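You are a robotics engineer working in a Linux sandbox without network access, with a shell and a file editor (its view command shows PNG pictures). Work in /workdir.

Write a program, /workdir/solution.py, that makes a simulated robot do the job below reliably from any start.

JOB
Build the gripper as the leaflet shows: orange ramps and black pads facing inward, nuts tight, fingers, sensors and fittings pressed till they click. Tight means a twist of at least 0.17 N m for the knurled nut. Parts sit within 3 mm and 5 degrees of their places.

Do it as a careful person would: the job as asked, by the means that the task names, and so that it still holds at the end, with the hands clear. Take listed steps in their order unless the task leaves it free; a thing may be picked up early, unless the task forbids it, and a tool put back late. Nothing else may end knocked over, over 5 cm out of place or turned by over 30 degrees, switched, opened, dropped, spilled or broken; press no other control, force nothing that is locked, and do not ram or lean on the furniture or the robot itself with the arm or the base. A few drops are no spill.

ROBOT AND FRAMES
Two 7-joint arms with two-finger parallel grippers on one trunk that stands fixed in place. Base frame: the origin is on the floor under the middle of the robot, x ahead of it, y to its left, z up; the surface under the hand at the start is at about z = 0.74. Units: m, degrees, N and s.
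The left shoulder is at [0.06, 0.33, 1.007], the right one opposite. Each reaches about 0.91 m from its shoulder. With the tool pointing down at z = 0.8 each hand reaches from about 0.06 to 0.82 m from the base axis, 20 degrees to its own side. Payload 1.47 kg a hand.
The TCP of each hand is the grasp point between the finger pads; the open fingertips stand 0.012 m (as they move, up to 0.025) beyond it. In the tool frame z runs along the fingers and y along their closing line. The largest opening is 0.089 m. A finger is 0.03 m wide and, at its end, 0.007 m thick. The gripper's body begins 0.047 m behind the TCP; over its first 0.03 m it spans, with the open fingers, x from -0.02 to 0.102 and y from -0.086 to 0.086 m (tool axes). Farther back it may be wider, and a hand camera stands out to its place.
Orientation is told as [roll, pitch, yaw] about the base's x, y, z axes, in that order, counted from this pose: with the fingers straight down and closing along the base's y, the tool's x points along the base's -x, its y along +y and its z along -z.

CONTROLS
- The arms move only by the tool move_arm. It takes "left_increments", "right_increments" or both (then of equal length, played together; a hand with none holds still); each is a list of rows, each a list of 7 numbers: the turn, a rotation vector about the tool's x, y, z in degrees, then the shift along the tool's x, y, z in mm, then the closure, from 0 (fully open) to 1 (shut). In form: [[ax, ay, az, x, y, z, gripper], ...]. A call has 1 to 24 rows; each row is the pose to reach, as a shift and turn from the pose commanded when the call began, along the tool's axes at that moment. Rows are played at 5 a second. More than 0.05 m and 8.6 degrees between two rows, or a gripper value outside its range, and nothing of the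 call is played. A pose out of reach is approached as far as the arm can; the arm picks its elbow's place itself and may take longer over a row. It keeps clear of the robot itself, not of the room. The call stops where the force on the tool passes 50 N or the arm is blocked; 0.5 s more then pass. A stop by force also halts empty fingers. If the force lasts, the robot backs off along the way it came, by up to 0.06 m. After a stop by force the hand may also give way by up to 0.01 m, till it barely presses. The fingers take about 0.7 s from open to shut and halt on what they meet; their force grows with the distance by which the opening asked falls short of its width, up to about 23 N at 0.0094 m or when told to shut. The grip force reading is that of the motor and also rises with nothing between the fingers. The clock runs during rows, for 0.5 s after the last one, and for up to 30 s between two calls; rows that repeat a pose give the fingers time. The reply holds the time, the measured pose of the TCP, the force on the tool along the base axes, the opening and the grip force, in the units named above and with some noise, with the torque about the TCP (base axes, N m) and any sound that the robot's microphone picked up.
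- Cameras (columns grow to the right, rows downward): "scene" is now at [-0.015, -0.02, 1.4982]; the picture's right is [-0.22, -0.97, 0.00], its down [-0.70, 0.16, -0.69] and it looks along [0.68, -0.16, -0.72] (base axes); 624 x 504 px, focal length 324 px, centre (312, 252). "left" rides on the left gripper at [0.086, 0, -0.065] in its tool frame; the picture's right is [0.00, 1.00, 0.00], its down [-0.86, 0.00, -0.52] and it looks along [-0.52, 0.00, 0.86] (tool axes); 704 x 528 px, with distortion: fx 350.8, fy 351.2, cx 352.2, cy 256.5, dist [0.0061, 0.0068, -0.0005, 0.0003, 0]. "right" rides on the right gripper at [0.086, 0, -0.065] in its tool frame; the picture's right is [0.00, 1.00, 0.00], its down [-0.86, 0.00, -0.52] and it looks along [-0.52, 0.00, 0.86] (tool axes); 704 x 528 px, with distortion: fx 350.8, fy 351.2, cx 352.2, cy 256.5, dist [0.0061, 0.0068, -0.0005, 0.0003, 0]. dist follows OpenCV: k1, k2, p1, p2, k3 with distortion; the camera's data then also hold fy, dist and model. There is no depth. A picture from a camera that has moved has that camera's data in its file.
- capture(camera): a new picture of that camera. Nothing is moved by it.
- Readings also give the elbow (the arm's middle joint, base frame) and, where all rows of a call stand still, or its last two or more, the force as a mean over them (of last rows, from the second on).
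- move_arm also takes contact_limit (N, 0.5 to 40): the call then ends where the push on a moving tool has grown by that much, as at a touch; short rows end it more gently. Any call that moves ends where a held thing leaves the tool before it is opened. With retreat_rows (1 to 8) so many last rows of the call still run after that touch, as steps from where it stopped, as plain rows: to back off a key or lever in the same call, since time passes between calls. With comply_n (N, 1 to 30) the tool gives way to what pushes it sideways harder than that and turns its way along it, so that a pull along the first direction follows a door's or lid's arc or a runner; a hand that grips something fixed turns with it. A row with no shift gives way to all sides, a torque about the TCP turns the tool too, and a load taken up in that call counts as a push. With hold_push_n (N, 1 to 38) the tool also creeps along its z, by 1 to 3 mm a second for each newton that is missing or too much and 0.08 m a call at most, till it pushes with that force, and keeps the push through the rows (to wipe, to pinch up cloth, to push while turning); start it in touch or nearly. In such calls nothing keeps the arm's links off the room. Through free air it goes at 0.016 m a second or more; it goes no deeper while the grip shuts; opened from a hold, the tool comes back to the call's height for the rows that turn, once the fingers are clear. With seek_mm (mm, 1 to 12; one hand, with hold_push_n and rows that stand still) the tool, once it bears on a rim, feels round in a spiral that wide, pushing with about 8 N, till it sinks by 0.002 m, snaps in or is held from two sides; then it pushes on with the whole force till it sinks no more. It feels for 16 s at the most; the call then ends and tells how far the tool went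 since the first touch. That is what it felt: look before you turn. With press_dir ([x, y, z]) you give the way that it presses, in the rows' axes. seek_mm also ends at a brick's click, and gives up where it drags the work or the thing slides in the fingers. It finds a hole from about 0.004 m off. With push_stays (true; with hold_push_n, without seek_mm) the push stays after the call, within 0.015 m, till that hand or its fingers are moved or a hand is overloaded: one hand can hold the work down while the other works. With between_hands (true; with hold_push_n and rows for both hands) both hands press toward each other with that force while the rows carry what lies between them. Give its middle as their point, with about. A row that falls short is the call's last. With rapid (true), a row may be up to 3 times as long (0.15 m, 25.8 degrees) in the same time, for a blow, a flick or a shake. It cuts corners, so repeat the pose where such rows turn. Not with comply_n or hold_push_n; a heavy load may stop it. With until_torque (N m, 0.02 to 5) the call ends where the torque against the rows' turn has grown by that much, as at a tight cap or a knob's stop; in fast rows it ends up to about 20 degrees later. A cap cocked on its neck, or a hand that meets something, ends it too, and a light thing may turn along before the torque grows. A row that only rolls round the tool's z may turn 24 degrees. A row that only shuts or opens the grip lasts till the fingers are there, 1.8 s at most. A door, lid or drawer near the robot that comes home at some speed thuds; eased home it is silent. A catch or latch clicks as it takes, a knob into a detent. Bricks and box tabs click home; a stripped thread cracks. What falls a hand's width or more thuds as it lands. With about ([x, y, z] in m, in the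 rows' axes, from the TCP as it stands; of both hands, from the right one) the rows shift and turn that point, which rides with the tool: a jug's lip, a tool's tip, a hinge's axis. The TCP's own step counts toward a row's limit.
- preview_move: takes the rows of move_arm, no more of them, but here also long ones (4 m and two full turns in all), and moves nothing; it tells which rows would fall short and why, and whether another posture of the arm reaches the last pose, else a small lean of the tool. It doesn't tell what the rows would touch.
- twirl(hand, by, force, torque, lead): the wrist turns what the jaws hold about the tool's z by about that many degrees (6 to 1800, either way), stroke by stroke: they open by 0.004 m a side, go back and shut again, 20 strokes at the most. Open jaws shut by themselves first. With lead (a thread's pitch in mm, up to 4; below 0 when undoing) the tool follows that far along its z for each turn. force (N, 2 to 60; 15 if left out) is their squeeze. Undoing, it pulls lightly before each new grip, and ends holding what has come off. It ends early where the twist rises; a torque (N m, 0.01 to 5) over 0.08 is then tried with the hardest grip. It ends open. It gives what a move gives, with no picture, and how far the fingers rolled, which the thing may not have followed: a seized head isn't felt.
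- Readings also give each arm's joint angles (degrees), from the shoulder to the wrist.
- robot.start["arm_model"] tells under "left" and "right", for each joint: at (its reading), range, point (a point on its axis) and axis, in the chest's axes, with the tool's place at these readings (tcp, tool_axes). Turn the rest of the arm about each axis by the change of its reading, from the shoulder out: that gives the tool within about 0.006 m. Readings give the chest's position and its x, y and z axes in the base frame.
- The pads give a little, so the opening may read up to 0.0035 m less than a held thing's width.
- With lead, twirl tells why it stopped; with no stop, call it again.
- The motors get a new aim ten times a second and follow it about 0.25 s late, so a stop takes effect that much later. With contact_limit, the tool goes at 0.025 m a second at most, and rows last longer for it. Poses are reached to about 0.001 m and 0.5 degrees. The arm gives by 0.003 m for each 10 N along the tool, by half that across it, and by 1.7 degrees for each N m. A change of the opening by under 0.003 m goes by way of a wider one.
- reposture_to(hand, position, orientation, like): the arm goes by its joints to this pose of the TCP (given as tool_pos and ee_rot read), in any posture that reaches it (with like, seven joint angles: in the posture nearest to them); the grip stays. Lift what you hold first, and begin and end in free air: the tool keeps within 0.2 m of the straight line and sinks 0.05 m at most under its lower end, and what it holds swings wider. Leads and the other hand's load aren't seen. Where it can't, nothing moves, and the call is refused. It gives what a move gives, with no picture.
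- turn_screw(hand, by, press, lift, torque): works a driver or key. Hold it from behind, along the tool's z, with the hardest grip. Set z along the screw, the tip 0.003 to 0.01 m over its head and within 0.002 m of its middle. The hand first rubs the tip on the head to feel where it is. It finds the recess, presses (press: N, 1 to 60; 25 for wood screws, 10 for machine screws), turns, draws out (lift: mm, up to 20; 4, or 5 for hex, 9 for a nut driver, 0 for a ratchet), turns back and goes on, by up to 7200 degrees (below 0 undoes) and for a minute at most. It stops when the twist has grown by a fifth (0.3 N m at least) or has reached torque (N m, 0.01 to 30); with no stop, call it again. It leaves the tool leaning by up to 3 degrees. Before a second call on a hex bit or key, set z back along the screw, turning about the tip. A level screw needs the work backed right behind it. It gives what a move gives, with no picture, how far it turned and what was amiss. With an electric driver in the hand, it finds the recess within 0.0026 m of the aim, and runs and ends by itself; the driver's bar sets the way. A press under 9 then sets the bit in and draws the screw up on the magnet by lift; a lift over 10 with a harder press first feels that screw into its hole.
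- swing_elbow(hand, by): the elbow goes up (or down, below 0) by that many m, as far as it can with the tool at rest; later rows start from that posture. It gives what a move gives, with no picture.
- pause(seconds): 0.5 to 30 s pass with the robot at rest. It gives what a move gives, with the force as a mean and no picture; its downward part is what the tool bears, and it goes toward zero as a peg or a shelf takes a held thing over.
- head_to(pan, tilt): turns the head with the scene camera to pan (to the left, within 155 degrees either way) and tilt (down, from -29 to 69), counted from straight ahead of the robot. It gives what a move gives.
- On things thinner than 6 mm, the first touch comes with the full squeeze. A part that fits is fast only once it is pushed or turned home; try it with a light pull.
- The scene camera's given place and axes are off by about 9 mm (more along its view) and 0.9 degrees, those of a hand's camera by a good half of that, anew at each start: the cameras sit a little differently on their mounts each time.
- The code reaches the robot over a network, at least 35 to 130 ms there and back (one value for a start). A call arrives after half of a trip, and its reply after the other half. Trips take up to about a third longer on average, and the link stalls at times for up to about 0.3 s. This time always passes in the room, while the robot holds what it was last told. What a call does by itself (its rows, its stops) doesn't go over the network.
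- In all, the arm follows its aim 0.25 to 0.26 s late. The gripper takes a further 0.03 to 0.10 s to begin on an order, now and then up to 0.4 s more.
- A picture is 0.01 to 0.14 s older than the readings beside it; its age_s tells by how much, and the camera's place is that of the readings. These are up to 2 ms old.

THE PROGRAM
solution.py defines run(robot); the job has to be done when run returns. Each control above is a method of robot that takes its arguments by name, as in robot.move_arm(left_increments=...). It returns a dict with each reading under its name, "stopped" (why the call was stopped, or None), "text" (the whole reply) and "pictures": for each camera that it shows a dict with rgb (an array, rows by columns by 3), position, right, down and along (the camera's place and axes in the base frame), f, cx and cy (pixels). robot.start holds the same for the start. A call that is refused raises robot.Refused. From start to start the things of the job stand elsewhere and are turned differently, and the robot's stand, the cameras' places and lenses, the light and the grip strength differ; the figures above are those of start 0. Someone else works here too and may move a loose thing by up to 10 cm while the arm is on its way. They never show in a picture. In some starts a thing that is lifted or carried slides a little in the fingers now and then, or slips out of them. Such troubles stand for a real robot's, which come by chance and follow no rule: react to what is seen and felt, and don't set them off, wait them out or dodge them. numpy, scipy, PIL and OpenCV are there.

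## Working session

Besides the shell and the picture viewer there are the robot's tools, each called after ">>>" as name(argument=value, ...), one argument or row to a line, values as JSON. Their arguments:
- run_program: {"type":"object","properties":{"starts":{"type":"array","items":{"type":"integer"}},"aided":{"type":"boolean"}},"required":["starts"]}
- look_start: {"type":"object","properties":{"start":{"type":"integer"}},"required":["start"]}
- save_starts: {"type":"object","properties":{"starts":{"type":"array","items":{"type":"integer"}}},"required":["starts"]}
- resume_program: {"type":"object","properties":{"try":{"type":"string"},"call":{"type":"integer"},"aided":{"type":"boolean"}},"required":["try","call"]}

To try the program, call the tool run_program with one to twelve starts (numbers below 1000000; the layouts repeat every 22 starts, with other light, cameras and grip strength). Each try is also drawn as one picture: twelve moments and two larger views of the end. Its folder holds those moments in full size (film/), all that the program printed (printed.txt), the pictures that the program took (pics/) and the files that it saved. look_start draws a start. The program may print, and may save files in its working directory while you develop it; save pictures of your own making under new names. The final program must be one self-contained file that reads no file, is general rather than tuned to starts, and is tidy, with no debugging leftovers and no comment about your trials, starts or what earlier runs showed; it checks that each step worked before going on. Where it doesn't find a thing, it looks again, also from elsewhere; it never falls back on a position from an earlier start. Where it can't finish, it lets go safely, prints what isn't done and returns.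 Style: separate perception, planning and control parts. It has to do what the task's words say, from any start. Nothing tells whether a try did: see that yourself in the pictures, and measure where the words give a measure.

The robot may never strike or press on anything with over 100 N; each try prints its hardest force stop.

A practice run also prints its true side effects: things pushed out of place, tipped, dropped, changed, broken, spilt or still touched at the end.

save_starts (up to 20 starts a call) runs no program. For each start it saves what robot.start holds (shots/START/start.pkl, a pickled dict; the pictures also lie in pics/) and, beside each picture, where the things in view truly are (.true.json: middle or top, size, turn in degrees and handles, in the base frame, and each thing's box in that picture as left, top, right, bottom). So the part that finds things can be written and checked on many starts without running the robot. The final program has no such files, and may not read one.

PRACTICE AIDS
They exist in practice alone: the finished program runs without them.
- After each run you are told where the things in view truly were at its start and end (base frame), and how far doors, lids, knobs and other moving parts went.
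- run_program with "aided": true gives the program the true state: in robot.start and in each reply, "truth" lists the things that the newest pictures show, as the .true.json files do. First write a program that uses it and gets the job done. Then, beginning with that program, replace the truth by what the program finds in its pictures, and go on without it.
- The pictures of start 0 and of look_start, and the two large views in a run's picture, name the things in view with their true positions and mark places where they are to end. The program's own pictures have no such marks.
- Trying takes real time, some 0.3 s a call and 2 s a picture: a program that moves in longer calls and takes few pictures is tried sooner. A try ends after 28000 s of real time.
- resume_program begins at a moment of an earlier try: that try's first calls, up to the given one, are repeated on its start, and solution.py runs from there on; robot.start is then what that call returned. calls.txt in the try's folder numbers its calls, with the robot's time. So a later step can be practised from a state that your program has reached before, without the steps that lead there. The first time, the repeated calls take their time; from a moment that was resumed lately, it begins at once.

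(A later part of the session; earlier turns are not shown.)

```bash
cd /workdir && cat src/a_head.py src/b_geometry.py src/c_models.py
```

```text
"""Builds the parallel gripper of the leaflet with a two-armed robot.

Parts of this file: geometry, models of the kit, perception, planning, control, and the job itself.
Lengths are in mm and angles in degrees, except where the robot is called.
"""
import contextlib
import functools
import itertools
import re
from dataclasses import dataclass, field, replace

import cv2
import numpy as np
from scipy.optimize import least_squares
from scipy.spatial import ConvexHull
from scipy.spatial.transform import Rotation


# ======================================================================================================================
# Geometry
# ======================================================================================================================

X, Y, Z = np.eye(3)


def unit(v):
    v = np.asarray(v, float)
    return v / np.maximum(np.linalg.norm(v, axis=-1, keepdims=True), 1e-12)


def turn(axis, degrees=1.0):
    """The rotation about an axis; the axis' length multiplies the angle."""
    return cv2.Rodrigues(np.radians(np.asarray(axis, float) * degrees))[0]


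def turn_vector(rotation):
    return Rotation.from_matrix(rotation).as_rotvec(degrees=True)


def frame(position=(0, 0, 0), rotation=None):
    pose = np.eye(4)
    pose[:3, 3] = position
    if rotation is not None:
        pose[:3, :3] = rotation
    return pose


def inverse(pose):
    return frame(-pose[:3, :3].T @ pose[:3, 3], pose[:3, :3].T)


def carry(pose, points):
    return np.asarray(points, float) @ pose[:3, :3].T + pose[:3, 3]


def shifted(pose, by):
    return frame(pose[:3, 3] + by, pose[:3, :3])


def nudged(pose, step):
    """The pose shifted by step[:3] and turned about its own origin by step[3:], both in the outer axes."""
    return frame(pose[:3, 3] + step[:3], turn(step[3:]) @ pose[:3, :3])


def gap_between(a, b):
    """Distance and angle between two poses."""
    return np.linalg.norm(a[:3, 3] - b[:3, 3]), np.linalg.norm(turn_vector(a[:3, :3] @ b[:3, :3].T))


def blend(a, b, share):
    rotation = turn(turn_vector(b[:3, :3] @ a[:3, :3].T), share) @ a[:3, :3]
    return frame(a[:3, 3] + share * (b[:3, 3] - a[:3, 3]), rotation)


def angle_between(a, b):
    return np.degrees(np.arccos(np.clip(unit(a) @ unit(b), -1, 1)))


def bearing(vector):
    return np.degrees(np.arctan2(vector[1], vector[0]))


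def wrapped(degrees, period=360.0):
    return (degrees + period / 2) % period - period / 2


DOWN = np.diag([-1.0, 1.0, -1.0])


def attitude(yaw, lean=(0, 0, 0)):
    """The tool's rotation: fingers down, turned by yaw, then leant by a level rotation vector."""
    return turn(lean) @ turn(Z, yaw) @ DOWN


def lean_of(axis):
    """The level rotation vector that takes the vertical to this axis."""
    return unit(np.cross(Z, axis)) * angle_between(Z, axis)


def yaw_and_lean(rotation):
    lean = lean_of(-rotation[:, 2])
    return bearing(-(turn(lean, -1) @ rotation)[:, 0]), lean


def circle_points(radius, z, x=0.0, y=0.0, count=20):
    angles = np.arange(count) * 2 * np.pi / count
    return np.c_[x + radius * np.cos(angles), y + radius * np.sin(angles), np.full(count, float(z))]


def rectangle_points(xs, ys, z):
    return np.array([(xs[0], ys[0], z), (xs[1], ys[0], z), (xs[1], ys[1], z), (xs[0], ys[1], z)], float)


class Solid:
    """A convex piece of a thing. A round one keeps (x, y, radius, low, high) in `drum`."""

    def __init__(self, points, colour="steel", drum=None):
        self.points, self.colour, self.drum = np.asarray(points, float), colour, drum
        hull, self.bounds = ConvexHull(self.points), (self.points.min(axis=0), self.points.max(axis=0))
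        planes, self.volume = hull.equations, hull.volume
        repeated = np.tril(planes[:, :3] @ planes[:, :3].T > 0.99999, -1).any(axis=1)
        self.planes = planes[~repeated]

    def corners(self):
        """The sharp edges, as pairs of points."""
        on = np.abs(self.points @ self.planes[:, :3].T + self.planes[:, 3]) < 0.01
        shared = np.triu(on.astype(int) @ on.T.astype(int), 1)
        return [(self.points[i], self.points[j]) for i, j in np.argwhere(shared >= 2)]

    def wires(self, spacing=2.5):
        """Points along the edges."""
        lines = [np.linspace(a, b, 2 + int(np.linalg.norm(a - b) / spacing))[1:-1] for a, b in self.corners()]
        return np.vstack([self.points] + lines)

    def distance(self, points):
        """A lower bound of the distance of points from the solid; below zero inside."""
        return (points @ self.planes[:, :3].T + self.planes[:, 3]).max(axis=-1)

    def entry(self, starts, ways, shrink=0.0):
        """Where the rays start + t * way, t from 0 to 1, enter the solid; infinite where they miss it."""
        depth = -(starts @ self.planes[:, :3].T + self.planes[:, 3] + shrink)
        rate = ways @ self.planes[:, :3].T
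        rate[np.abs(rate) < 1e-9] = 1e-9
        t = depth / rate
        enter, leave = np.where(rate < 0, t, 0).max(axis=1), np.where(rate > 0, t, 1).min(axis=1)
        return np.where(np.maximum(enter, 0) < np.minimum(leave, 1), enter, np.inf)


def box(xs, ys, zs, colour="steel"):
    return Solid(list(itertools.product(xs, ys, zs)), colour)


def drum(radius, zs, colour="steel", x=0.0, y=0.0):
    return Solid(np.vstack([circle_points(radius, z, x, y) for z in zs]), colour, (x, y, radius, *zs))


def both(value):
    return -value, value


def line_mark(a, b, spacing, bright=(0, 0, 0)):
    """Samples of a straight edge: rows of point, tangent and the way to its brighter side (zero if unknown)."""
    count = max(1, int(round(np.linalg.norm(b - a) / spacing)))
    share = 0.08 + 0.84 * (np.arange(count)[:, None] + 0.5) / count
    return np.c_[a + share * (b - a), np.tile(unit(b - a), (count, 1)), np.tile(bright, (count, 1))]


def circle_mark(radius, z, x=0.0, y=0.0, spacing=2.0, brighter_outside=0):
    points = circle_points(radius, z, x, y, max(12, int(2 * np.pi * radius / spacing)))
    outward = unit(points - (x, y, z))
    return np.c_[points, np.cross(Z, outward), brighter_outside * outward]


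def rectangle_marks(xs, ys, z, spacing=2.0, brighter_outside=0):
    corners = rectangle_points(sorted(xs), sorted(ys), z)
    sides = zip(corners, np.roll(corners, -1, axis=0))
    return [line_mark(a, b, spacing, brighter_outside * np.cross(unit(b - a), Z)) for a, b in sides]


class Shape:
    """A rigid thing: convex solids, and the edges by which it is known in a picture."""

    def __init__(self, solids, marks=(), outlined=None, spacing=2.0):
        self.solids, self.spacing = list(solids), spacing
        outlined = self.solids if outlined is None else outlined
        self.drums = [solid.drum for solid in outlined if solid.drum]
        self.marks = list(marks)
        for solid in outlined:
            if solid.drum:
                x, y, radius, *heights = solid.drum
                self.marks += [circle_mark(radius, z, x, y, spacing) for z in heights]
            else:
                self.marks += [line_mark(a, b, spacing) for a, b in solid.corners() if np.linalg.norm(a - b) > 3.5]
        self.samples = np.vstack(self.marks) if self.marks else np.zeros((0, 9))
        self.points = np.vstack([solid.points for solid in self.solids])
        self.wires = np.vstack([solid.wires() for solid in self.solids])
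        self.middle = (self.points.min(axis=0) + self.points.max(axis=0)) / 2
        self.mass_centre = np.average([solid.points.mean(axis=0) for solid in self.solids], 0, [solid.volume for solid in self.solids])
        self.radius = np.linalg.norm(self.points - self.middle, axis=1).max()

    def edges(self, eye):
        """The edge samples that an eye at this point sees, with the flanks of round pieces."""
        samples = [self.samples]
        for x, y, radius, low, high in self.drums:
            distance = np.hypot(eye[0] - x, eye[1] - y)
            if distance > 1.5 * radius:
                for angle in np.arctan2(eye[1] - y, eye[0] - x) + np.array(both(np.arccos(radius / distance))):
                    foot = np.array([x + radius * np.cos(angle), y + radius * np.sin(angle), low])
                    samples.append(line_mark(foot, foot + (high - low) * Z, self.spacing))
        samples = np.vstack(samples)
        return samples[~self.hides(samples[:, :3], eye, 0.15)]

    def hides(self, points, eye, shrink=0.0):
        ways = eye - points
        hidden = np.zeros(len(points), bool)
        nearest = np.clip(((self.middle - points) * ways).sum(axis=1) / (ways * ways).sum(axis=1), 0, 1)
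        near = np.linalg.norm(points + nearest[:, None] * ways - self.middle, axis=1) < self.radius - min(shrink, 0)
        if near.any():
            for solid in self.solids:
                hidden[near] |= np.isfinite(solid.entry(points[near], ways[near], shrink))
        return hidden

    def distance(self, points):
        return np.min([solid.distance(points) for solid in self.solids], axis=0)

    def far_to_near(self, eye):
        """The solids in the order for painting: each one sits on a face of the solid that it touches."""
        order = [self.solids[0]]
        for solid in self.solids[1:]:
            centre = solid.points.mean(axis=0)
            host = min(order, key=lambda other: other.distance(centre))
            face = host.planes[(host.planes @ np.r_[centre, 1]).argmax()]
            order.insert(len(order) if face @ np.r_[eye, 1] > 0 else 0, solid)
        return order


# ======================================================================================================================
# Models of the kit and of the hand
# ======================================================================================================================

STUD_Y, JAW_Y, FITTING_Y, SENSOR_Y, SOCKET_X = 76.0, 32.0, 19.0, 56.0, -40.0
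DECK, LEDGE, BAR_LEVEL, BAR_TOP, STUD_TOP = 52.0, 44.0, 68.0, 74.0, 86.0
FULL_OPENING = 88.9


def body_shape():
    """The gripper body. Its origin is on the table under the piston; the sockets' ledge lies toward -x."""
    solids = [box((-64.5, 44.5), both(60), (0, 10.5)), drum(32, (10.5, 24), "black", x=-10),
              box(both(22), both(88), (24, DECK), "black"), box((-54, -22), both(72), (24, LEDGE), "black"),
              drum(13.8, (DECK, 57))]
    marks = [circle_mark(13.82, 57, brighter_outside=-1)]
    for side in (-1, 1):
        pocket, socket = side * JAW_Y + np.array(both(17.76)), side * SENSOR_Y + np.array(both(10.4))
        across = SOCKET_X + np.array(both(9.44))
        marks += rectangle_marks(both(13.46), pocket, 57, 2.5, -1) + rectangle_marks(across, socket, 51, 2.5, -1)
        marks.append(circle_mark(9.57, 51, SOCKET_X, side * FITTING_Y, brighter_outside=-1))
        solids += [box(both(13.46), pocket, (DECK, 57)), box(across, socket, (LEDGE, 51)),
                   drum(9.57, (LEDGE, 51), x=SOCKET_X, y=side * FITTING_Y), drum(3, (DECK, STUD_TOP), y=side * STUD_Y)]
    return Shape(solids, marks, outlined=[])


def leaflet_shape(foot, y_low, y_high, floor):
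    """The room that a leaflet on its stand may take: it rises from its foot and leans back."""
    side = ((foot, floor), (foot + 170, floor + 290), (foot + 250, floor + 290), (foot + 250, floor))
    return Shape([Solid([(x, y, z) for x, z in side for y in (y_low - 5, y_high + 5)])], outlined=[])


def piston_shape():
    return Shape([drum(11, (0, 14), "brass"), drum(5, (14, 22.8), "brass")])


def jaw_shape():
    """The ramp points along +x."""
    ramp = box((14, 19.6), both(6), (8, 16), "orange")
    tip = Solid(np.vstack([rectangle_points(both(6), both(6), 35), rectangle_points(both(4.35), both(4.35), 37)]))
    return Shape([box(both(14), both(10), (0, 16)), box(both(6), both(6), (16, 35)), tip, ramp])


def bush_shape():
    return Shape([drum(8, (0, 16), "yellow")], [circle_mark(3.33, z, brighter_outside=1) for z in (0, 16)])


def bar_shape():
    """Its length lies along y."""
    marks = [circle_mark(6.2, 6)]
    for side in (-1, 1):
        marks += [circle_mark(3.65, 6, y=side * STUD_Y)] + rectangle_marks(both(7.7), side * JAW_Y + np.array(both(7.7)), 6)
    return Shape([box(both(18), both(88), (0, 6), "blue")], marks, spacing=4)


def nut_shape():
    return Shape([drum(7, (0, 5)), drum(12.5, (5, 16))], [circle_mark(3.25, 16)])


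def fitting_shape(colour):
    solids = [drum(6, (0, 7.5)), drum(7.9, (7.5, 21.4), colour), drum(6.7, (21.4, 26), colour)]
    return Shape(solids, [circle_mark(2.85, 26, brighter_outside=1)], outlined=solids[1:])


def sensor_shape():
    """Its wider side lies along y."""
    return Shape([box(both(6), both(7), (0, 27.5), "green"), drum(2.9, (27.5, 28), "yellow")])


def finger_shape():
    """The pad looks along +x."""
    blade = Solid([(x, y, z) for x, z in ((-11, 21.5), (11, 21.5), (11, 52), (2.4, 52)) for y in both(9)], "white")
    return Shape([box(both(11), both(11), (0, 21.5), "white"), blade, box((11, 13), both(8), (32, 51), "black")])


@dataclass(frozen=True)
class Pinch:
    """Two opposite faces to hold a part by. `axis` is their bearing in the part's frame; None on a round part."""
    axis: float | None
    width: float
    breadth: float
    low: float
    high: float
    tips: float | None = None  # height of the fingertips for fitting the part; None if it can't be fitted so


@dataclass(frozen=True, eq=False)
class Kind:
    name: str
    shape: Shape
    symmetry: int  # how many turns about its axis look alike; 0 for a round part
    pinches: tuple
    count: int

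    def rests(self):
        """The poses in which it can rest on a table, with its middle over the origin; upright comes first."""
        faces = Solid(self.shape.points).planes
        downs = {0: (-Z, X, Z), 1: (-Z, X, -X, Y, -Y, Z), 2: (-Z, X, Y, Z)}[self.symmetry]
        rests = []
        for down in downs:
            room = -(faces[:, :3] @ self.shape.mass_centre + faces[:, 3]) / np.maximum(faces[:, :3] @ down, 1e-6)
            normal = faces[room.argmin(), :3] if self.symmetry or down[2] else unit(faces[room.argmin(), :3] * (1, 0, 1))
            rotation = turn(lean_of(-normal), -1) if normal[2] < 0.99 else turn(X, 180)
            middle, low = rotation @ self.shape.middle, (self.shape.points @ rotation[2]).min()
            rests.append(frame((-middle[0], -middle[1], -low), rotation))
        return rests


PISTON = Kind("piston", piston_shape(), 0, (Pinch(None, 22, 0, 0, 14, 6.5), Pinch(None, 10, 0, 14, 22.5)), 1)
JAW = Kind("jaw", jaw_shape(), 1, (Pinch(90, 20, 28, 0, 16, 6.5), Pinch(90, 12, 12, 16, 35, 17.5),
                                   Pinch(0, 12, 12, 16, 35, 17.5)), 2)
BUSH = Kind("bush", bush_shape(), 0, (Pinch(None, 16, 0, 0, 16, 3.0),), 2)
BAR = Kind("guide bar", bar_shape(), 2, (Pinch(0, 36, 176, 0, 6, 1.0),), 1)
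NUT = Kind("nut", nut_shape(), 0, (Pinch(None, 25, 0, 5, 16, 4.0),), 2)
BLUE_FITTING = Kind("blue fitting", fitting_shape("blue"), 0, (Pinch(None, 16, 0, 7.5, 21.4, 9.0),), 1)
RED_FITTING = Kind("red fitting", fitting_shape("red"), 0, BLUE_FITTING.pinches, 1)
SENSOR = Kind("sensor", sensor_shape(), 2, (Pinch(90, 14, 12, 0, 27.5, 9.0), Pinch(0, 12, 14, 0, 27.5, 9.0)), 2)
FINGER = Kind("finger", finger_shape(), 1, (Pinch(90, 22, 22, 0, 21.5, 3.0), Pinch(0, 22, 22, 0, 21.5)), 2)
KINDS = (PISTON, JAW, BUSH, BAR, NUT, BLUE_FITTING, RED_FITTING, SENSOR, FINGER)
BODY = body_shape()


@dataclass(frozen=True, eq=False)
class Seat:
    """Where a part belongs, in the body's frame."""
    name: str
    kind: Kind
    pose: np.ndarray
    depth: float  # the part first meets its counterpart this far above the seat
    fixing: str = "lay"


def leaflet_steps():
    """The seats, step by step. Left is the body's +y side."""
    def pair(kind, x, y, z, depth, fixing="lay", facing=0):
        return [Seat(f"{name} {kind.name}", kind, frame((x, side * y, z), turn(Z, -facing * side)), depth, fixing)
                for name, side in (("left", 1), ("right", -1))]

    return [[Seat("piston", PISTON, frame((0, 0, DECK)), 5)],
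            pair(JAW, 0, JAW_Y, DECK, 7, facing=90),
            pair(BUSH, 0, STUD_Y, DECK, STUD_TOP - DECK),
            [Seat("guide bar", BAR, frame((0, 0, BAR_LEVEL)), 21)],
            pair(NUT, 0, STUD_Y, BAR_TOP, STUD_TOP - BAR_TOP, "screw"),
            [Seat(kind.name, kind, frame((SOCKET_X, side * FITTING_Y, LEDGE)), 7, "click")
             for kind, side in ((BLUE_FITTING, 1), (RED_FITTING, -1))],
            pair(SENSOR, SOCKET_X, SENSOR_Y, LEDGE, 7, "click"),
            pair(FINGER, 0, JAW_Y, BAR_TOP + 1.2, 14, "click", facing=90)]


def settled(kind, pose, floor):
    """The pose in which a part comes to rest when it is let go on the table."""
    rest = max(kind.rests, key=lambda rest: rest[2, :3] @ pose[2, :3])
    rotation = turn(lean_of(pose[:3, :3] @ rest[2, :3]), -1) @ pose[:3, :3] if kind.symmetry or pose[2, 2] > 0.7 else pose[:3, :3]
    middle = carry(pose, kind.shape.middle) - rotation @ kind.shape.middle
    return frame((*middle[:2], floor - (kind.shape.points @ rotation[2]).min()), rotation)


def fingertip(opening):
    """How far the fingertips stand beyond the TCP: the fingers swing on links 55 mm long."""
    return np.sqrt(55.0 ** 2 - (opening / 2 - 9) ** 2) - 30.04


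@functools.lru_cache(maxsize=None)
def hand_shape(opening):
    """The gripper with its camera, in the tool's frame. The two pads come first."""
    tip, half = fingertip(opening), opening / 2
    pad = [(x, y, z) for y in (half, half + 7) for x, z in
           ((-15, tip - 38), (15, tip - 38), (-15, tip - 2), (15, tip - 2), (-13, tip), (13, tip))]
    back = box(both(10), (half + 6, half + 13), (tip - 45, tip - 8)).points
    links = [(x, y, z) for x in both(13) for y, z in
             ((half + 1, tip - 38), (half + 16, tip - 38), (half + 28, tip - 55), (max(half + 42, 55), -60), (10, -50), (10, -68))]
    solids = [Solid(np.array(points) * (1, side, 1), "black") for points in (pad, back, links) for side in (-1, 1)]
    palm = Solid(np.vstack([rectangle_points(both(25), both(54), -47), rectangle_points(both(38), both(54), -120)]))
    solids += [palm, box((25, 110), both(22), (-100, -52)), box((-57, -25), both(16), (-125, -76)), drum(50, (-290, -120))]
    return Shape(solids, outlined=[])
```

```bash
cd /workdir && cat src/g_space.py src/h_plan.py
```

```text
# ======================================================================================================================
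# Planning: reach, free space and routes
# ======================================================================================================================

ARM_LENGTH, WRIST_BACK, WRIST_ASIDE = 638.0, 247.0, 76.0
ROLL_MIDDLE, ROLL_RANGE = 157.0, 142.0
WRIST = Shape([box(both(50), both(50), both(50))], outlined=[])


class Reach:
    """Which tool poses one arm can take, and which way round its wrist gets from one to the next."""

    def __init__(self, side, shoulder):
        self.side, self.sign, self.shoulder = side, (1 if side == "right" else -1), np.asarray(shoulder, float)

    def wrist(self, pose):
        """Where the wrist's bending joint is: behind the hand, and off its axis toward the shoulder."""
        behind, axis = pose[:3, 3] - WRIST_BACK * pose[:3, 2], pose[:3, 2]
        return behind + WRIST_ASIDE * unit(np.cross(axis, np.cross(self.shoulder - behind, axis)))

    def stretch(self, pose):
        return np.linalg.norm(self.wrist(pose) - self.shoulder)

    def middle_yaw(self, pose):
        return bearing(pose[:3, 3] - WRIST_BACK * pose[:3, 2] - self.shoulder) - self.sign * ROLL_MIDDLE

    def roll(self, pose):
        """How far the last joint is from the middle of its range."""
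        return self.sign * wrapped(self.middle_yaw(pose) - yaw_and_lean(pose[:3, :3])[0])

    def allows(self, pose):
        return 260 < self.stretch(pose) < ARM_LENGTH and abs(self.roll(pose)) < ROLL_RANGE

    def strain(self, pose):
        """A cost that grows toward the ends of the arm's range."""
        return (self.roll(pose) / 90) ** 2 + max(0.0, self.stretch(pose) - 590, (400 - self.stretch(pose)) / 2) / 25

    def between(self, a, b, step=40.0, roll=None, twist=8.0):
        """Poses from a (left out) to b in even steps. `roll` is the last joint's reading at a, where known."""
        (yaw_a, lean_a), (yaw_b, lean_b) = yaw_and_lean(a[:3, :3]), yaw_and_lean(b[:3, :3])
        near_a = self.middle_yaw(a) - self.sign * (self.roll(a) if roll is None else roll)
        near_b = self.middle_yaw(b) - self.sign * self.roll(b)
        yaw_a, yaw_b = near_a + wrapped(yaw_a - near_a), near_b + wrapped(yaw_b - near_b)
        swing = abs(yaw_b - yaw_a) + np.linalg.norm(lean_b - lean_a)
        count = max(1, int(np.ceil(max(np.linalg.norm(b[:3, 3] - a[:3, 3]) / step, swing / twist))))
        return [frame(a[:3, 3] + s * (b[:3, 3] - a[:3, 3]), attitude(yaw_a + s * (yaw_b - yaw_a), lean_a + s * (lean_b - lean_a)))
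                for s in np.arange(1, count + 1) / count]


class Space:
    """What a hand and its load must keep clear of: the table, known things and other clutter."""

    def __init__(self, floor, things=(), clutter=np.zeros((0, 3))):
        self.floor, self.things = floor, [(shape, inverse(pose), carry(pose, shape.middle)) for shape, pose in things]
        self.points = np.vstack([clutter] + [carry(pose, shape.wires) for shape, pose in things])

    @classmethod
    def on(cls, bench, without=None):
        return cls(bench.ground.z, bench.things(without) + [(leaflet, np.eye(4)) for leaflet in bench.ground.leaflets], bench.clutter)

    def headroom(self, shape, pose):
        return carry(pose, shape.points)[:, 2].min() - self.floor

    def gap(self, shape, pose, enough=15.0):
        """The shape's distance from everything but the table, up to `enough`."""
        corners, gap = carry(pose, shape.points), enough
        bounds = corners.min(axis=0) - enough, corners.max(axis=0) + enough
        near = carry(inverse(pose), self.points[((self.points > bounds[0]) & (self.points < bounds[1])).all(axis=1)])
        for solid in shape.solids if len(near) else ():
            gap = solid.distance(near[((near > solid.bounds[0] - gap) & (near < solid.bounds[1] + gap)).all(axis=1)]).min(initial=gap)
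            if gap < 0:
                return gap
        for other, into, middle in self.things:
            close = corners[np.linalg.norm(corners - middle, axis=1) < other.radius + gap]
            if len(close):
                gap = min(gap, other.distance(carry(into, close)).min())
        return gap

    def clear(self, shapes, pose, margin):
        """`shapes` are (shape, its pose in the tool's frame)."""
        return all(self.headroom(shape, pose @ held) >= margin and self.gap(shape, pose @ held, margin + 1) >= margin
                   for shape, held in shapes)

    def admits(self, reach, pose):
        """Whether the arm can take this pose with its wrist free."""
        return reach.allows(pose) and self.clear([(WRIST, np.eye(4))], frame(reach.wrist(pose)), 10)


def route(reach, space, shapes, start, goal, roll=None, margin=14.0):
    """Waypoints from start to goal: straight if that is free, else over the lowest free level. None if there is none."""
    def free(waypoints):
        poses = reach.between(start, waypoints[0], 12, roll)
        for a, b in zip(waypoints, waypoints[1:]):
            poses += reach.between(a, b, 12)
        ends = [min(np.linalg.norm(pose[:2, 3] - end[:2, 3]) + gap_between(pose, end)[1] for end in (start, goal)) for pose in poses]
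        return all(reach.stretch(pose) < ARM_LENGTH + 8 and space.clear(shapes, pose, min(margin, 2 + end / 2))
                   for pose, end in zip(poses, ends))

    if free([goal]):
        return [goal]
    for rise in (0, 25, 50, 80, 120):
        level = max(start[2, 3], goal[2, 3]) + rise
        for inward in (0, 40):
            above = [shifted(end, (level - end[2, 3]) * Z - inward * unit((end[:3, 3] - reach.shoulder) * (1, 1, 0)))
                     for end in (start, goal)]
            if free(above + [goal]):
                return above + [goal]
    return None


SIGHT = unit((-0.42, 0, 0.91))  # a line of sight, in the tool's frame, that passes well clear of the fingers
CAMERA = np.array([86.0, 0.0, -65.0])


def viewpoints(reach, space, target, heading, slant, distance, opening=FULL_OPENING):
    """Tool poses that look at a point, the best first: along a bearing, slanting from the vertical by about so much."""
    options = itertools.product(range(-90, 91, 15), range(-5, 50, 5), (0, 25, 50, 90))
    for aside, tried, back in sorted(options, key=lambda o: abs(o[0]) / 2 + abs(o[1] - slant) + o[2] / 3):
        across = turn(Z, heading + aside) @ Y
        rotation = attitude(heading + aside, across * (angle_between(SIGHT, Z) - tried))
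        pose = frame(target - rotation @ ((distance + back) * SIGHT + CAMERA), rotation)
        if reach.allows(pose) and space.clear([(hand_shape(round(opening)), np.eye(4))], pose, 15):
            yield pose


# ======================================================================================================================
# Planning: grips and moves
# ======================================================================================================================

HOVER, OVER_SEAT, OVER_TABLE = 65.0, 14.0, 35.0
TOLERANCES = ((10, 4.0), (7, 2.0), (5, 0.8))  # how much wider than a part the fingers open, and the least gap round them


@dataclass(eq=False)
class Grip:
    width: float
    tool: np.ndarray  # the tool's pose in the part's frame
    cost: float


@dataclass(eq=False)
class Move:
    """One arm takes a part to its seat or, without a seat, to a better place on the table."""
    reach: Reach
    part: Part
    grip: Grip
    opening: float
    way: np.ndarray  # the hand comes in against this direction and leaves along it
    cost: float
    goal: np.ndarray = None  # the part's pose in the end
    seat: Seat = None

    @property
    def grasp(self):
        return self.part.pose @ self.grip.tool

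    @property
    def release(self):
        return self.goal @ self.grip.tool

    @property
    def rise(self):
        """How far above the goal the part arrives."""
        return self.seat.depth + OVER_SEAT if self.seat else OVER_TABLE


def fitting_grips(kind):
    """Grips from straight above that leave the fingers clear of the part's seat."""
    for rank, pinch in enumerate(kind.pinches):
        yaws = range(0, 360, 15) if pinch.axis is None else (pinch.axis - 90, pinch.axis + 90)
        for yaw, offset in itertools.product(yaws, (0, -22, 22) if kind is BAR else (0,)) if pinch.tips else ():
            place = offset * attitude(yaw)[:, 0] + (pinch.tips + fingertip(pinch.width)) * Z
            yield Grip(pinch.width, frame(place, attitude(yaw)), rank + abs(offset) / 20)


def closing_lines(part, pinch):
    """Pairs of the pinched faces' normal and a line to close along, in the base frame."""
    axis = part.pose[:3, 2]
    if pinch.axis is not None:
        normals = [part.pose[:3, :3] @ turn(Z, pinch.axis + half) @ X for half in (0, 180)]
    elif abs(axis[2]) > 0.9:
        normals = [part.pose[:3, :3] @ turn(Z, yaw) @ X for yaw in range(0, 360, 15)]
    else:
        normals = [side * unit(np.cross(Z, axis)) for side in (-1, 1)]
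    return [(normal, unit(normal * (1, 1, share))) for normal in normals if abs(normal[2]) < 0.65
            for share in ((1,) if abs(normal[2]) < 0.15 else (0.3, 0, 0.6))]


def landing(part, line):
    """How a part is best set down, with its middle over the origin: upright if it can be, else a quarter turn nearer to it."""
    rotation, axis = part.pose[:3, :3], part.pose[:3, 2]
    if axis[2] < -0.7:
        rotation = turn(line, 90) @ rotation
    elif part.kind is not BAR or axis[2] > 0.98:
        rotation = turn(lean_of(axis), -1) @ rotation
    middle = rotation @ part.kind.shape.middle
    return frame((-middle[0], -middle[1], -(part.kind.shape.points @ rotation[2]).min()), rotation)


def grips_along(part, pinch, normal, rotation, offset, floor):
    """The grips with this rotation of the tool, from the deepest that the table allows to the least that gets a hold."""
    axis, line, along = part.pose[:3, 2], rotation[:, 1], rotation[:, 2]
    heights, sideways = np.arange(pinch.low + 0.5, pinch.high), np.arange(-pinch.breadth / 2, pinch.breadth / 2 + 0.1, 2.0)
    face = (heights[:, None, None] * axis + sideways[:, None] * np.cross(axis, normal)).reshape(-1, 3) + part.pose[:3, 3]
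    faces = [face + side * pinch.width / 2 * normal for side in (-1, 1)]
    width = pinch.width * abs(normal @ line) + (pinch.high - pinch.low) * abs(axis @ line)
    hand, tip = hand_shape(round(width + 2)), fingertip(width)
    level = frame(face.mean(axis=0) + offset * rotation[:, 0] - tip * along, rotation)
    poses = level, shifted(landing(part, line), floor * Z) @ inverse(part.pose) @ level
    spare = np.where(hand.points[:, 2] > tip - 12, 1.2, 7.0)
    deepest = min([12.0] + [(carry(pose, hand.points)[:, 2] - floor - spare).min() / max(-pose[2, 2], 0.1) for pose in poses])
    awkward = sum(angle_between(pose[:3, 2], -Z) for pose in poses) / 40 + abs(offset) / max(8, pinch.breadth / 4)
    for depth in np.arange(deepest, -11, -4.0):
        into = inverse(shifted(level, depth * along))
        covered = min(np.sum((np.abs(points[:, 0]) < 13.5) & (points[:, 2] < tip)) for points in (carry(into, f) for f in faces))
        if covered < (24 if pinch.breadth else 6):
            return
        if hand.distance(carry(into @ part.pose, part.kind.shape.wires)).min() > 0.2:
            yield Grip(width, inverse(into @ part.pose), awkward + 2 * max(0.0, 1 - covered / (90 if pinch.breadth else 13)))


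def carrying_grips(part, floor):
    """Grips, leaning as need be, by which a part can be taken up as it lies and set down on the table; the plainest first."""
    pitches, offsets = (range(-15, 16, 15), (22, 45, 65)) if part.kind is BAR else (range(-60, 61, 10), (6, 11, 15, 18))
    options = [(abs(pitch) / 20 + rank, pinch, normal, line, pitch, side * offset)
               for pinch in part.kind.pinches for normal, line in closing_lines(part, pinch) for pitch in pitches
               for rank, offset in enumerate((0, *offsets)) for side in ((-1, 1) if offset else (1,))
               if offset < 13 + pinch.breadth / 2]
    for _, pinch, normal, line, pitch, offset in sorted(options, key=lambda option: option[0]):
        along = turn(line, pitch) @ unit(line * line[2] - Z)
        yield from grips_along(part, pinch, normal, np.c_[np.cross(line, along), line, along], offset, floor)


class Planner:
    """Chooses the next move toward filling a seat."""

    def __init__(self, bench, reaches):
        self.bench, self.reaches, self.failures = bench, reaches, []

    def avoid(self, reach, pose):
        """Notes a tool pose at which something went wrong."""
        self.failures.append((reach, pose))

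    def strain(self, reach, pose):
        gaps = [gap_between(pose, failed) for other, failed in self.failures if other is reach]
        return reach.strain(pose) + 4 * sum(distance < 8 and angle < 25 for distance, angle in gaps)

    def next_move(self, seat):
        parts = [part for part in self.bench.loose if part.kind is seat.kind]
        for tolerance in TOLERANCES:
            fittings = filter(None, (self.fitting(part, seat, tolerance) for part in parts))
            stagings = filter(None, (self.staging(part, seat, tolerance) for part in parts))
            move = min(fittings, key=lambda move: move.cost, default=None) or next(stagings, None)
            if move:
                return move
        neighbours = [other for other in self.bench.loose if other not in parts and
                      any(other.kind.shape.distance(carry(inverse(other.pose), part.middle)) < 50 for part in parts)]
        return next(filter(None, (self.staging(other, None, tolerance) for tolerance in TOLERANCES for other in neighbours)), None)

    def pickups(self, space, part, grip, tolerance):
        """The moves, as yet without a goal, by which an arm can take the part by this grip."""
        (play, margin), grasp = tolerance, part.pose @ grip.tool
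        reaches = [reach for reach in self.reaches if space.admits(reach, grasp)]
        wide, tight = hand_shape(round(grip.width + play)), hand_shape(round(grip.width))
        if not reaches or space.headroom(wide, grasp) < 0.5:
            return []
        gap = min(space.gap(hand, grasp, 10) for hand in (wide, tight))
        if gap < margin:
            return []
        touching = space.gap(part.kind.shape, part.pose)
        away = unit((part.middle - space.points[np.linalg.norm(space.points - part.middle, axis=1).argmin()]) * (1, 1, 0))
        for way in unit([Z, -grasp[:3, 2], Z + 0.2 * away, Z + 0.6 * away, 0.3 * Z + away]):
            if all(space.gap(wide, shifted(grasp, far * way), margin) >= margin and
                   space.gap(part.kind.shape, shifted(part.pose, far * way)) >= min(margin, touching - 0.5 + far / 12)
                   for far in np.linspace(5, HOVER, 9)):
                return [Move(reach, part, grip, grip.width + play, way, grip.cost + (10 - gap) / 3 + self.strain(reach, grasp))
                        for reach in reaches if reach.allows(shifted(grasp, HOVER * way))]
        return []

    def arrival_cost(self, space, move, margin):
        """What it costs to set the part at the move's goal and let go; infinite if that can't be done."""
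        pose, hand = move.release, hand_shape(round(move.opening))
        if not (space.admits(move.reach, pose) and move.reach.allows(shifted(pose, move.rise * Z))):
            return np.inf
        gap = min(space.gap(hand, shifted(pose, height * Z), 8) for height in (0, 12, 25, 40))
        twirling = move.seat is not None and move.seat.fixing == "screw"
        return np.inf if gap < margin else (8 - gap) / 4 + self.strain(move.reach, pose) * (4 if twirling else 1)

    def fitting(self, part, seat, tolerance):
        """The best move that takes the part straight to the seat; None if there is none."""
        if part.pose[2, 2] < 0.98:
            return None
        space, place, symmetry = Space.on(self.bench, part), self.bench.body @ seat.pose, part.kind.symmetry
        goals = [place @ frame(rotation=turn(Z, yaw)) for yaw in range(0, 360, 360 // symmetry if symmetry else 15)]
        pickups = [move for grip in fitting_grips(part.kind) for move in self.pickups(space, part, grip, tolerance)]
        if not symmetry:
            pickups = [move for reach in self.reaches
                       for move in sorted((move for move in pickups if move.reach is reach), key=lambda move: move.cost)[:1]]
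        moves = [replace(pickup, goal=goal, seat=seat) for pickup in pickups for goal in goals]
        for move in moves:
            move.cost += self.arrival_cost(space, move, 0.5) + np.linalg.norm(part.middle - place[:3, 3]) / 200
        return min((move for move in moves if np.isfinite(move.cost)), key=lambda move: move.cost, default=None)

    def free_spots(self, space, part):
        """Roomy places on the table, the handiest first."""
        ground = self.bench.ground
        free = (ground.bare & (ground.inset > 15)).astype(np.uint8)
        columns, rows = np.clip(np.rint(ground.cells(space.points)), 0, np.array(free.shape[::-1]) - 1).astype(int).T
        free[rows, columns] = 0
        room, spots = cv2.distanceTransform(free, cv2.DIST_L2, 3)[::4, ::4] * CELL, ground.grid[::4, ::4]
        farther = np.max([np.linalg.norm(spots - reach.shoulder, axis=-1) for reach in self.reaches], axis=0)
        cost = 3 * np.maximum(60 - room, 0) + 0.5 * np.maximum(farther - 620, 0) + 0.1 * np.linalg.norm(spots - part.middle, axis=-1)
        chosen = []
        for spot in spots[room > 24][cost[room > 24].argsort()]:
            if len(chosen) < 40 and all(np.linalg.norm(spot - other) > 25 for other in chosen):
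                chosen.append(spot)
        return chosen

    def staging(self, part, seat, tolerance):
        """A move to a free place on the table from which the part can go on to the seat; None if there is none."""
        space = Space.on(self.bench, part)
        pickups = (move for grip in carrying_grips(part, space.floor) for move in self.pickups(space, part, grip, tolerance))
        pickups = sorted(itertools.islice(pickups, 60), key=lambda move: move.cost)[:12:2]
        return next(filter(None, (self.to_table(pickup, seat) for pickup in pickups)), None)

    def to_table(self, pickup, seat):
        """The same pickup, with a free place on the table as its goal; None if there is none."""
        part, space = pickup.part, Space.on(self.bench, pickup.part)
        for spot in self.free_spots(space, part):
            goals = [frame(spot, turn(Z, yaw)) @ landing(part, pickup.grasp[:3, 1]) for yaw in range(0, 360, 20)]
            moves = [replace(pickup, goal=goal, seat=None) for goal in goals if self.has_room(space, part.kind.shape, goal)]
            moves = sorted(((self.arrival_cost(space, move, 5), move) for move in moves), key=lambda entry: entry[0])
            moves = [(cost + self.onward_cost(move, seat), move) for cost, move in moves[:8 if part.kind.symmetry else 1] if cost < np.inf]
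            cost, move = min(moves, key=lambda entry: entry[0], default=(np.inf, None))
            if cost < np.inf:
                return move
        return None

    def has_room(self, space, shape, pose):
        ground, points = self.bench.ground, carry(pose, shape.wires)
        return (ground.holds(points, 20) & sample(ground.bare, ground.cells(points))).all() and space.gap(shape, pose) >= 12

    def onward_cost(self, move, seat):
        """What it costs to fit the part from where this move leaves it."""
        if seat is None or move.goal[2, 2] < 0.5:
            return 0.0
        staged = Part(move.part.kind, settled(move.part.kind, move.goal, self.bench.ground.z))
        bench = replace(self.bench, loose=[staged if part is move.part else part for part in self.bench.loose])
        fitting = Planner(bench, self.reaches).fitting(staged, seat, TOLERANCES[0])
        return fitting.cost if fitting else np.inf
```

```bash
cd /workdir && cat dev/trace.py dev/lib.py build.sh; cat runs/020_start12/printed.txt | tail -30
```

```text
import pickle,time,atexit
np.set_printoptions(precision=2,suppress=True,linewidth=220)
_LOG=open('trace.txt','w');_J=[];_PICS=[];_TAG=['']
def _say(*a):
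    t=_J[0].rig.readings['time'] if _J else 0
    print(f'{t:6.1f}',*a,file=_LOG,flush=True)
_print=print
def print(*a,**k):
    _print(*a,**k)
    if 'file' not in k: _say('>>>',*a)
def _wrap(owner,name,after=None,before=None):
    g=globals();f=getattr(owner,name) if owner else g[name]
    def w(*a,**k):
        if before: before(*a,**k)
        r=f(*a,**k)
        if after: after(r,*a,**k)
        return r
    if owner: setattr(owner,name,w)
    else: g[name]=w
def _rel(p): return p-_J[0].bench.body[:3,3]
def _picture(self):
    c=self.rig.robot.capture(camera=self.side);p=c['pictures'][self.side]
    _PICS.append(dict(tag=_TAG[0],side=self.side,pic={**p,'rgb':cv2.imencode('.png',p['rgb'])[1]},tool=self.pose,opening=self.opening,truth=c.get('truth'),time=c.get('time')))
    return p
Arm.picture=_picture
_wrap(Job,'__init__',after=lambda r,j,*a:_J.append(j))
def _call(r,rig,name,**k):
    side=k.get('hand') or ('left' if 'left_increments' in k else 'right');a=[x for x in getattr(rig,'arms',[]) if x.side==side][0];j=_J[0]
    opts={x:y for x,y in k.items() if x in('contact_limit','seek_mm','by','torque')};ref=''
    extra={x:y for x,y in r.items() if not x.startswith(('left_','right_','text','pict','truth','chest','head','time','stopped'))}
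    if j.carried: ref=' rel.goal '+str((a.pose-j.carried.release)[:3,3])
    if opts or extra or r['stopped'] or name!='move_arm':
        _say(f"     {side[0]} {name} {opts}{ref} F{a.reading('ft_force')} w{a.opening:.1f} g{a.reading('grip_force')} {(r['stopped'] or '').replace('the force on the tool changed by as much as was asked','TOUCH')[:150].split('; the commanded')[0]} {extra or ''}")
_wrap(Rig,'call',after=_call)
def _move(m,P,seat):
    if m is None: return
    _say(f"MOVE {seat.name}: {m.reach.side} {m.part.kind.name} at {_rel(m.part.middle)} up{m.part.pose[2,2]:.2f} w{m.grip.width:.0f}/{m.opening:.0f} lean{angle_between(m.grasp[:3,2],-Z):.0f} u{inverse(m.grip.tool)[0,3]:.0f} way{m.way} st{m.reach.stretch(m.grasp):.0f}/{m.reach.stretch(m.release):.0f} roll{m.reach.roll(m.grasp):.0f}/{m.reach.roll(m.release):.0f} -> {'seat' if m.seat else _rel(m.goal[:3,3])}")
_wrap(Planner,'next_move',after=_move)
_wrap(Planner,'avoid',after=lambda r,P,reach,pose:_say('  avoid',reach.side,_rel(pose[:3,3])))
def _loc(r,view,part,bench):
    ev=Evidence([view],bench.things(without=part));p=part.pose if r is None else r
    _PICS[-1].update(tag='locate',kind=KINDS.index(part.kind),pose=p)
    _say(f"   locate #{len(_PICS)-1} {'NONE' if r is None else ''} d{(p-part.pose)[:2,3]} a{gap_between(p,part.pose)[1]:.1f} like {likeness(ev,part.kind,p,[view]):.2f} edge {edge_support(part.kind.shape,p,[view],ev.known):.2f} j{_J[0].arms[_PICS[-1]['side']].reading('joint angles').round().astype(int)}")
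_wrap(None,'locate',after=_loc)
def _inh(r,view,kind,held):
    sh=carry(r[0],kind.shape.middle)-carry(held,kind.shape.middle);s=unit(carry(held,kind.shape.middle)-CAMERA)
    _PICS[-1].update(tag='held',kind=KINDS.index(kind),pose=view.tool@held)
    _say(f"   held #{len(_PICS)-1} {kind.name} shift{sh} across {np.linalg.norm(np.cross(sh,s)):.2f} along {sh@s:.2f} pitch {gap_between(r[0],held)[1]:.1f} support {r[1]:.2f} j{_J[0].arms[_PICS[-1]['side']].reading('joint angles').round().astype(int)}")
_wrap(None,'pose_in_hand',after=_inh)
def _seat(r,views,seat,bench):
    pose=bench.body@seat.pose;o=[t for t,x in zip(bench.assembly,[None]+bench.filled) if x is not seat]
    _PICS[-1].update(tag='seat',kind=KINDS.index(seat.kind),pose=pose,seat=seat.name)
    _say(f"   seated #{len(_PICS)-1} {seat.name} {r} edge",[round(float(edge_support(seat.kind.shape,shifted(pose,d*Z),views,o)),2) for d in(0,2,4,7)],f'colour {Evidence(views).match(seat.kind,pose,views)[1][0]:.2f}')
_wrap(None,'shows_seated',after=_seat)
_wrap(Arm,'grip',after=lambda r,a:_say(f"   grip {r:.1f} g{a.reading('grip_force')} F{a.reading('ft_force')}"))
_wrap(Bench,'map',after=lambda r,b,v:_say(f'MAP {len(v)} views (to #{len(_PICS)-1}) body {b.body[:3,3]} {bearing(b.body[:,0]):.2f}: {len(b.loose)}/{len(b.unfitted())}',[(p.kind.name,_rel(p.middle).round().tolist(),round(p.pose[2,2],2)) for p in b.loose if p.pose[2,2]<.99]))
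_run=run
def run(robot):
    t=time.time()
    try: _run(robot)
    finally:
        j=_J[0];pickle.dump((_PICS,[a.mount.seat for a in j.rig.arms],j.bench and j.bench.body),open('log.pkl','wb'));_print('real',round(time.time()-t),'cpu',round(time.process_time()))
import glob,pickle,os,sys
_src=''.join(open(f).read() for f in sorted(glob.glob('/workdir/src/*.py')))
open('/tmp/allsrc.py','w').write(_src)
exec(compile(_src,'/tmp/allsrc.py','exec'))
def draw(view,items,scale=3,box_=None,gamma=.8,pad=15):
    lines=[outline(view,s,inverse(view.pose)@p) for s,p in items]
    allp=np.vstack([l.pixels for l in lines]+[np.zeros((0,2))])
    if box_ is None:
        if not len(allp): allp=np.array([[300,200.],[400,300]])
        c=(allp.min(0)+allp.max(0))/2;h=(allp.max(0)-allp.min(0)).max()/2+pad;box_=(c[0]-h,c[1]-h,c[0]+h,c[1]+h)
    if scale>20: scale=scale/(box_[2]-box_[0])
    M=np.array([[-scale,0,scale*box_[2]],[0,-scale,scale*box_[3]]],float)
    im=cv2.warpAffine(np.ascontiguousarray(view.rgb[...,::-1]),M,(int(round((box_[2]-box_[0])*scale)),int(round((box_[3]-box_[1])*scale))),flags=cv2.INTER_CUBIC)
    im=(255*(im/255.)**gamma).astype('u1')
    for p in allp@M[:,:2].T+M[:,2]: cv2.circle(im,(int(p[0]*16),int(p[1]*16)),16,(255,0,255),-1,cv2.LINE_AA,4)
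    return im
def grid(ims,n=4):
    ims=list(ims)
    while len(ims)%n: ims.append(np.zeros_like(ims[0]))
    return np.vstack([np.hstack(ims[i:i+n]) for i in range(0,len(ims),n)])
np.set_printoptions(precision=2,suppress=True,linewidth=160)
def tool_of(r,side): return frame(1000*np.array(r[side+'_tool_pos']),Rotation.from_euler('xyz',r[side+'_ee_rot'],degrees=True).as_matrix()@DOWN)
def start_view(d,side):
    T=tool_of(d,side);p=d['pictures'][side]
    return View(p,Mount(inverse(T)@stated_pose(p)),T,d[side+'_grip_width']*1000)
def load_log(path):
    log,seats,body=pickle.load(open(path,'rb'))
    mounts=dict(left=Mount(seats[0]),right=Mount(seats[1]));views=[]
    for e in log:
        v=View({**e['pic'],'rgb':cv2.imdecode(e['pic']['rgb'],1)},mounts[e['side']],e['tool'],e['opening']);v.tag=e['tag'];v.side=e['side'];v.truth=e['truth'];views.append(v)
    return views,mounts,body
NAMES={'brass piston':PISTON,'guide bar':BAR,'sliding jaw':JAW,'spacer bush':BUSH,'gripper finger':FINGER,'knurled nut':NUT,'jaw sensor':SENSOR,'blue air fitting':BLUE_FITTING,'red air fitting':RED_FITTING}
def true_parts(views):
    th={}
    for v in views:
        for t in v.truth or []:
            if t['name'] in NAMES:
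                c=np.array(t['centre'])*1000
                if not any(n==t['name'] and np.linalg.norm(c-np.array(k))<5 for n,k in th): th[(t['name'],tuple(c))]=t
    out=[]
    for (n,c),t in th.items():
        k=NAMES[n];yaw=t['yaw']+(180 if k in(JAW,FINGER) else 90)
        R=turn(Z,yaw);out.append((k,frame(np.array(c)-R@k.shape.middle,R),t['tilt']))
        if k is not BAR: out[-1][1][2,3]=740
    return out
def dataset(path):
    views,mounts,body=load_log(path)
    B,ok=calibrate(views,find_body(views[0],740)[0]);return views,B
def load_bench(n):
    B,parts,g,lf,cl=pickle.load(open(f'/workdir/dev/scene_{n}.pkl','rb'))
    G=Ground.__new__(Ground);vars(G).update(g);G.leaflets=[leaflet_shape(p[:,0].min(),p[:,1].min()+25,p[:,1].max()-25,G.z) for p in lf]
    return Bench(B,G,cl,[Part(KINDS[k],p) for k,p in parts])
REACHES=[Reach('left',(60,330,1007)),Reach('right',(60,-330,1007))]
#!/bin/bash
# build.sh [extra files]: concatenates src/*.py and the extras into solution.py
cd /workdir; cat src/*.py "$@" > solution.py; python -c "import ast;ast.parse(open('solution.py').read())"; wc -l solution.py
right jaw: the fingers met something on their way to the part
right jaw: the fingers met something on their way to the part
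Not done: right jaw, left bush, right bush, guide bar, left nut, right nut, blue fitting, red fitting, left sensor, right sensor, left finger, right finger
real 364 cpu 34
```

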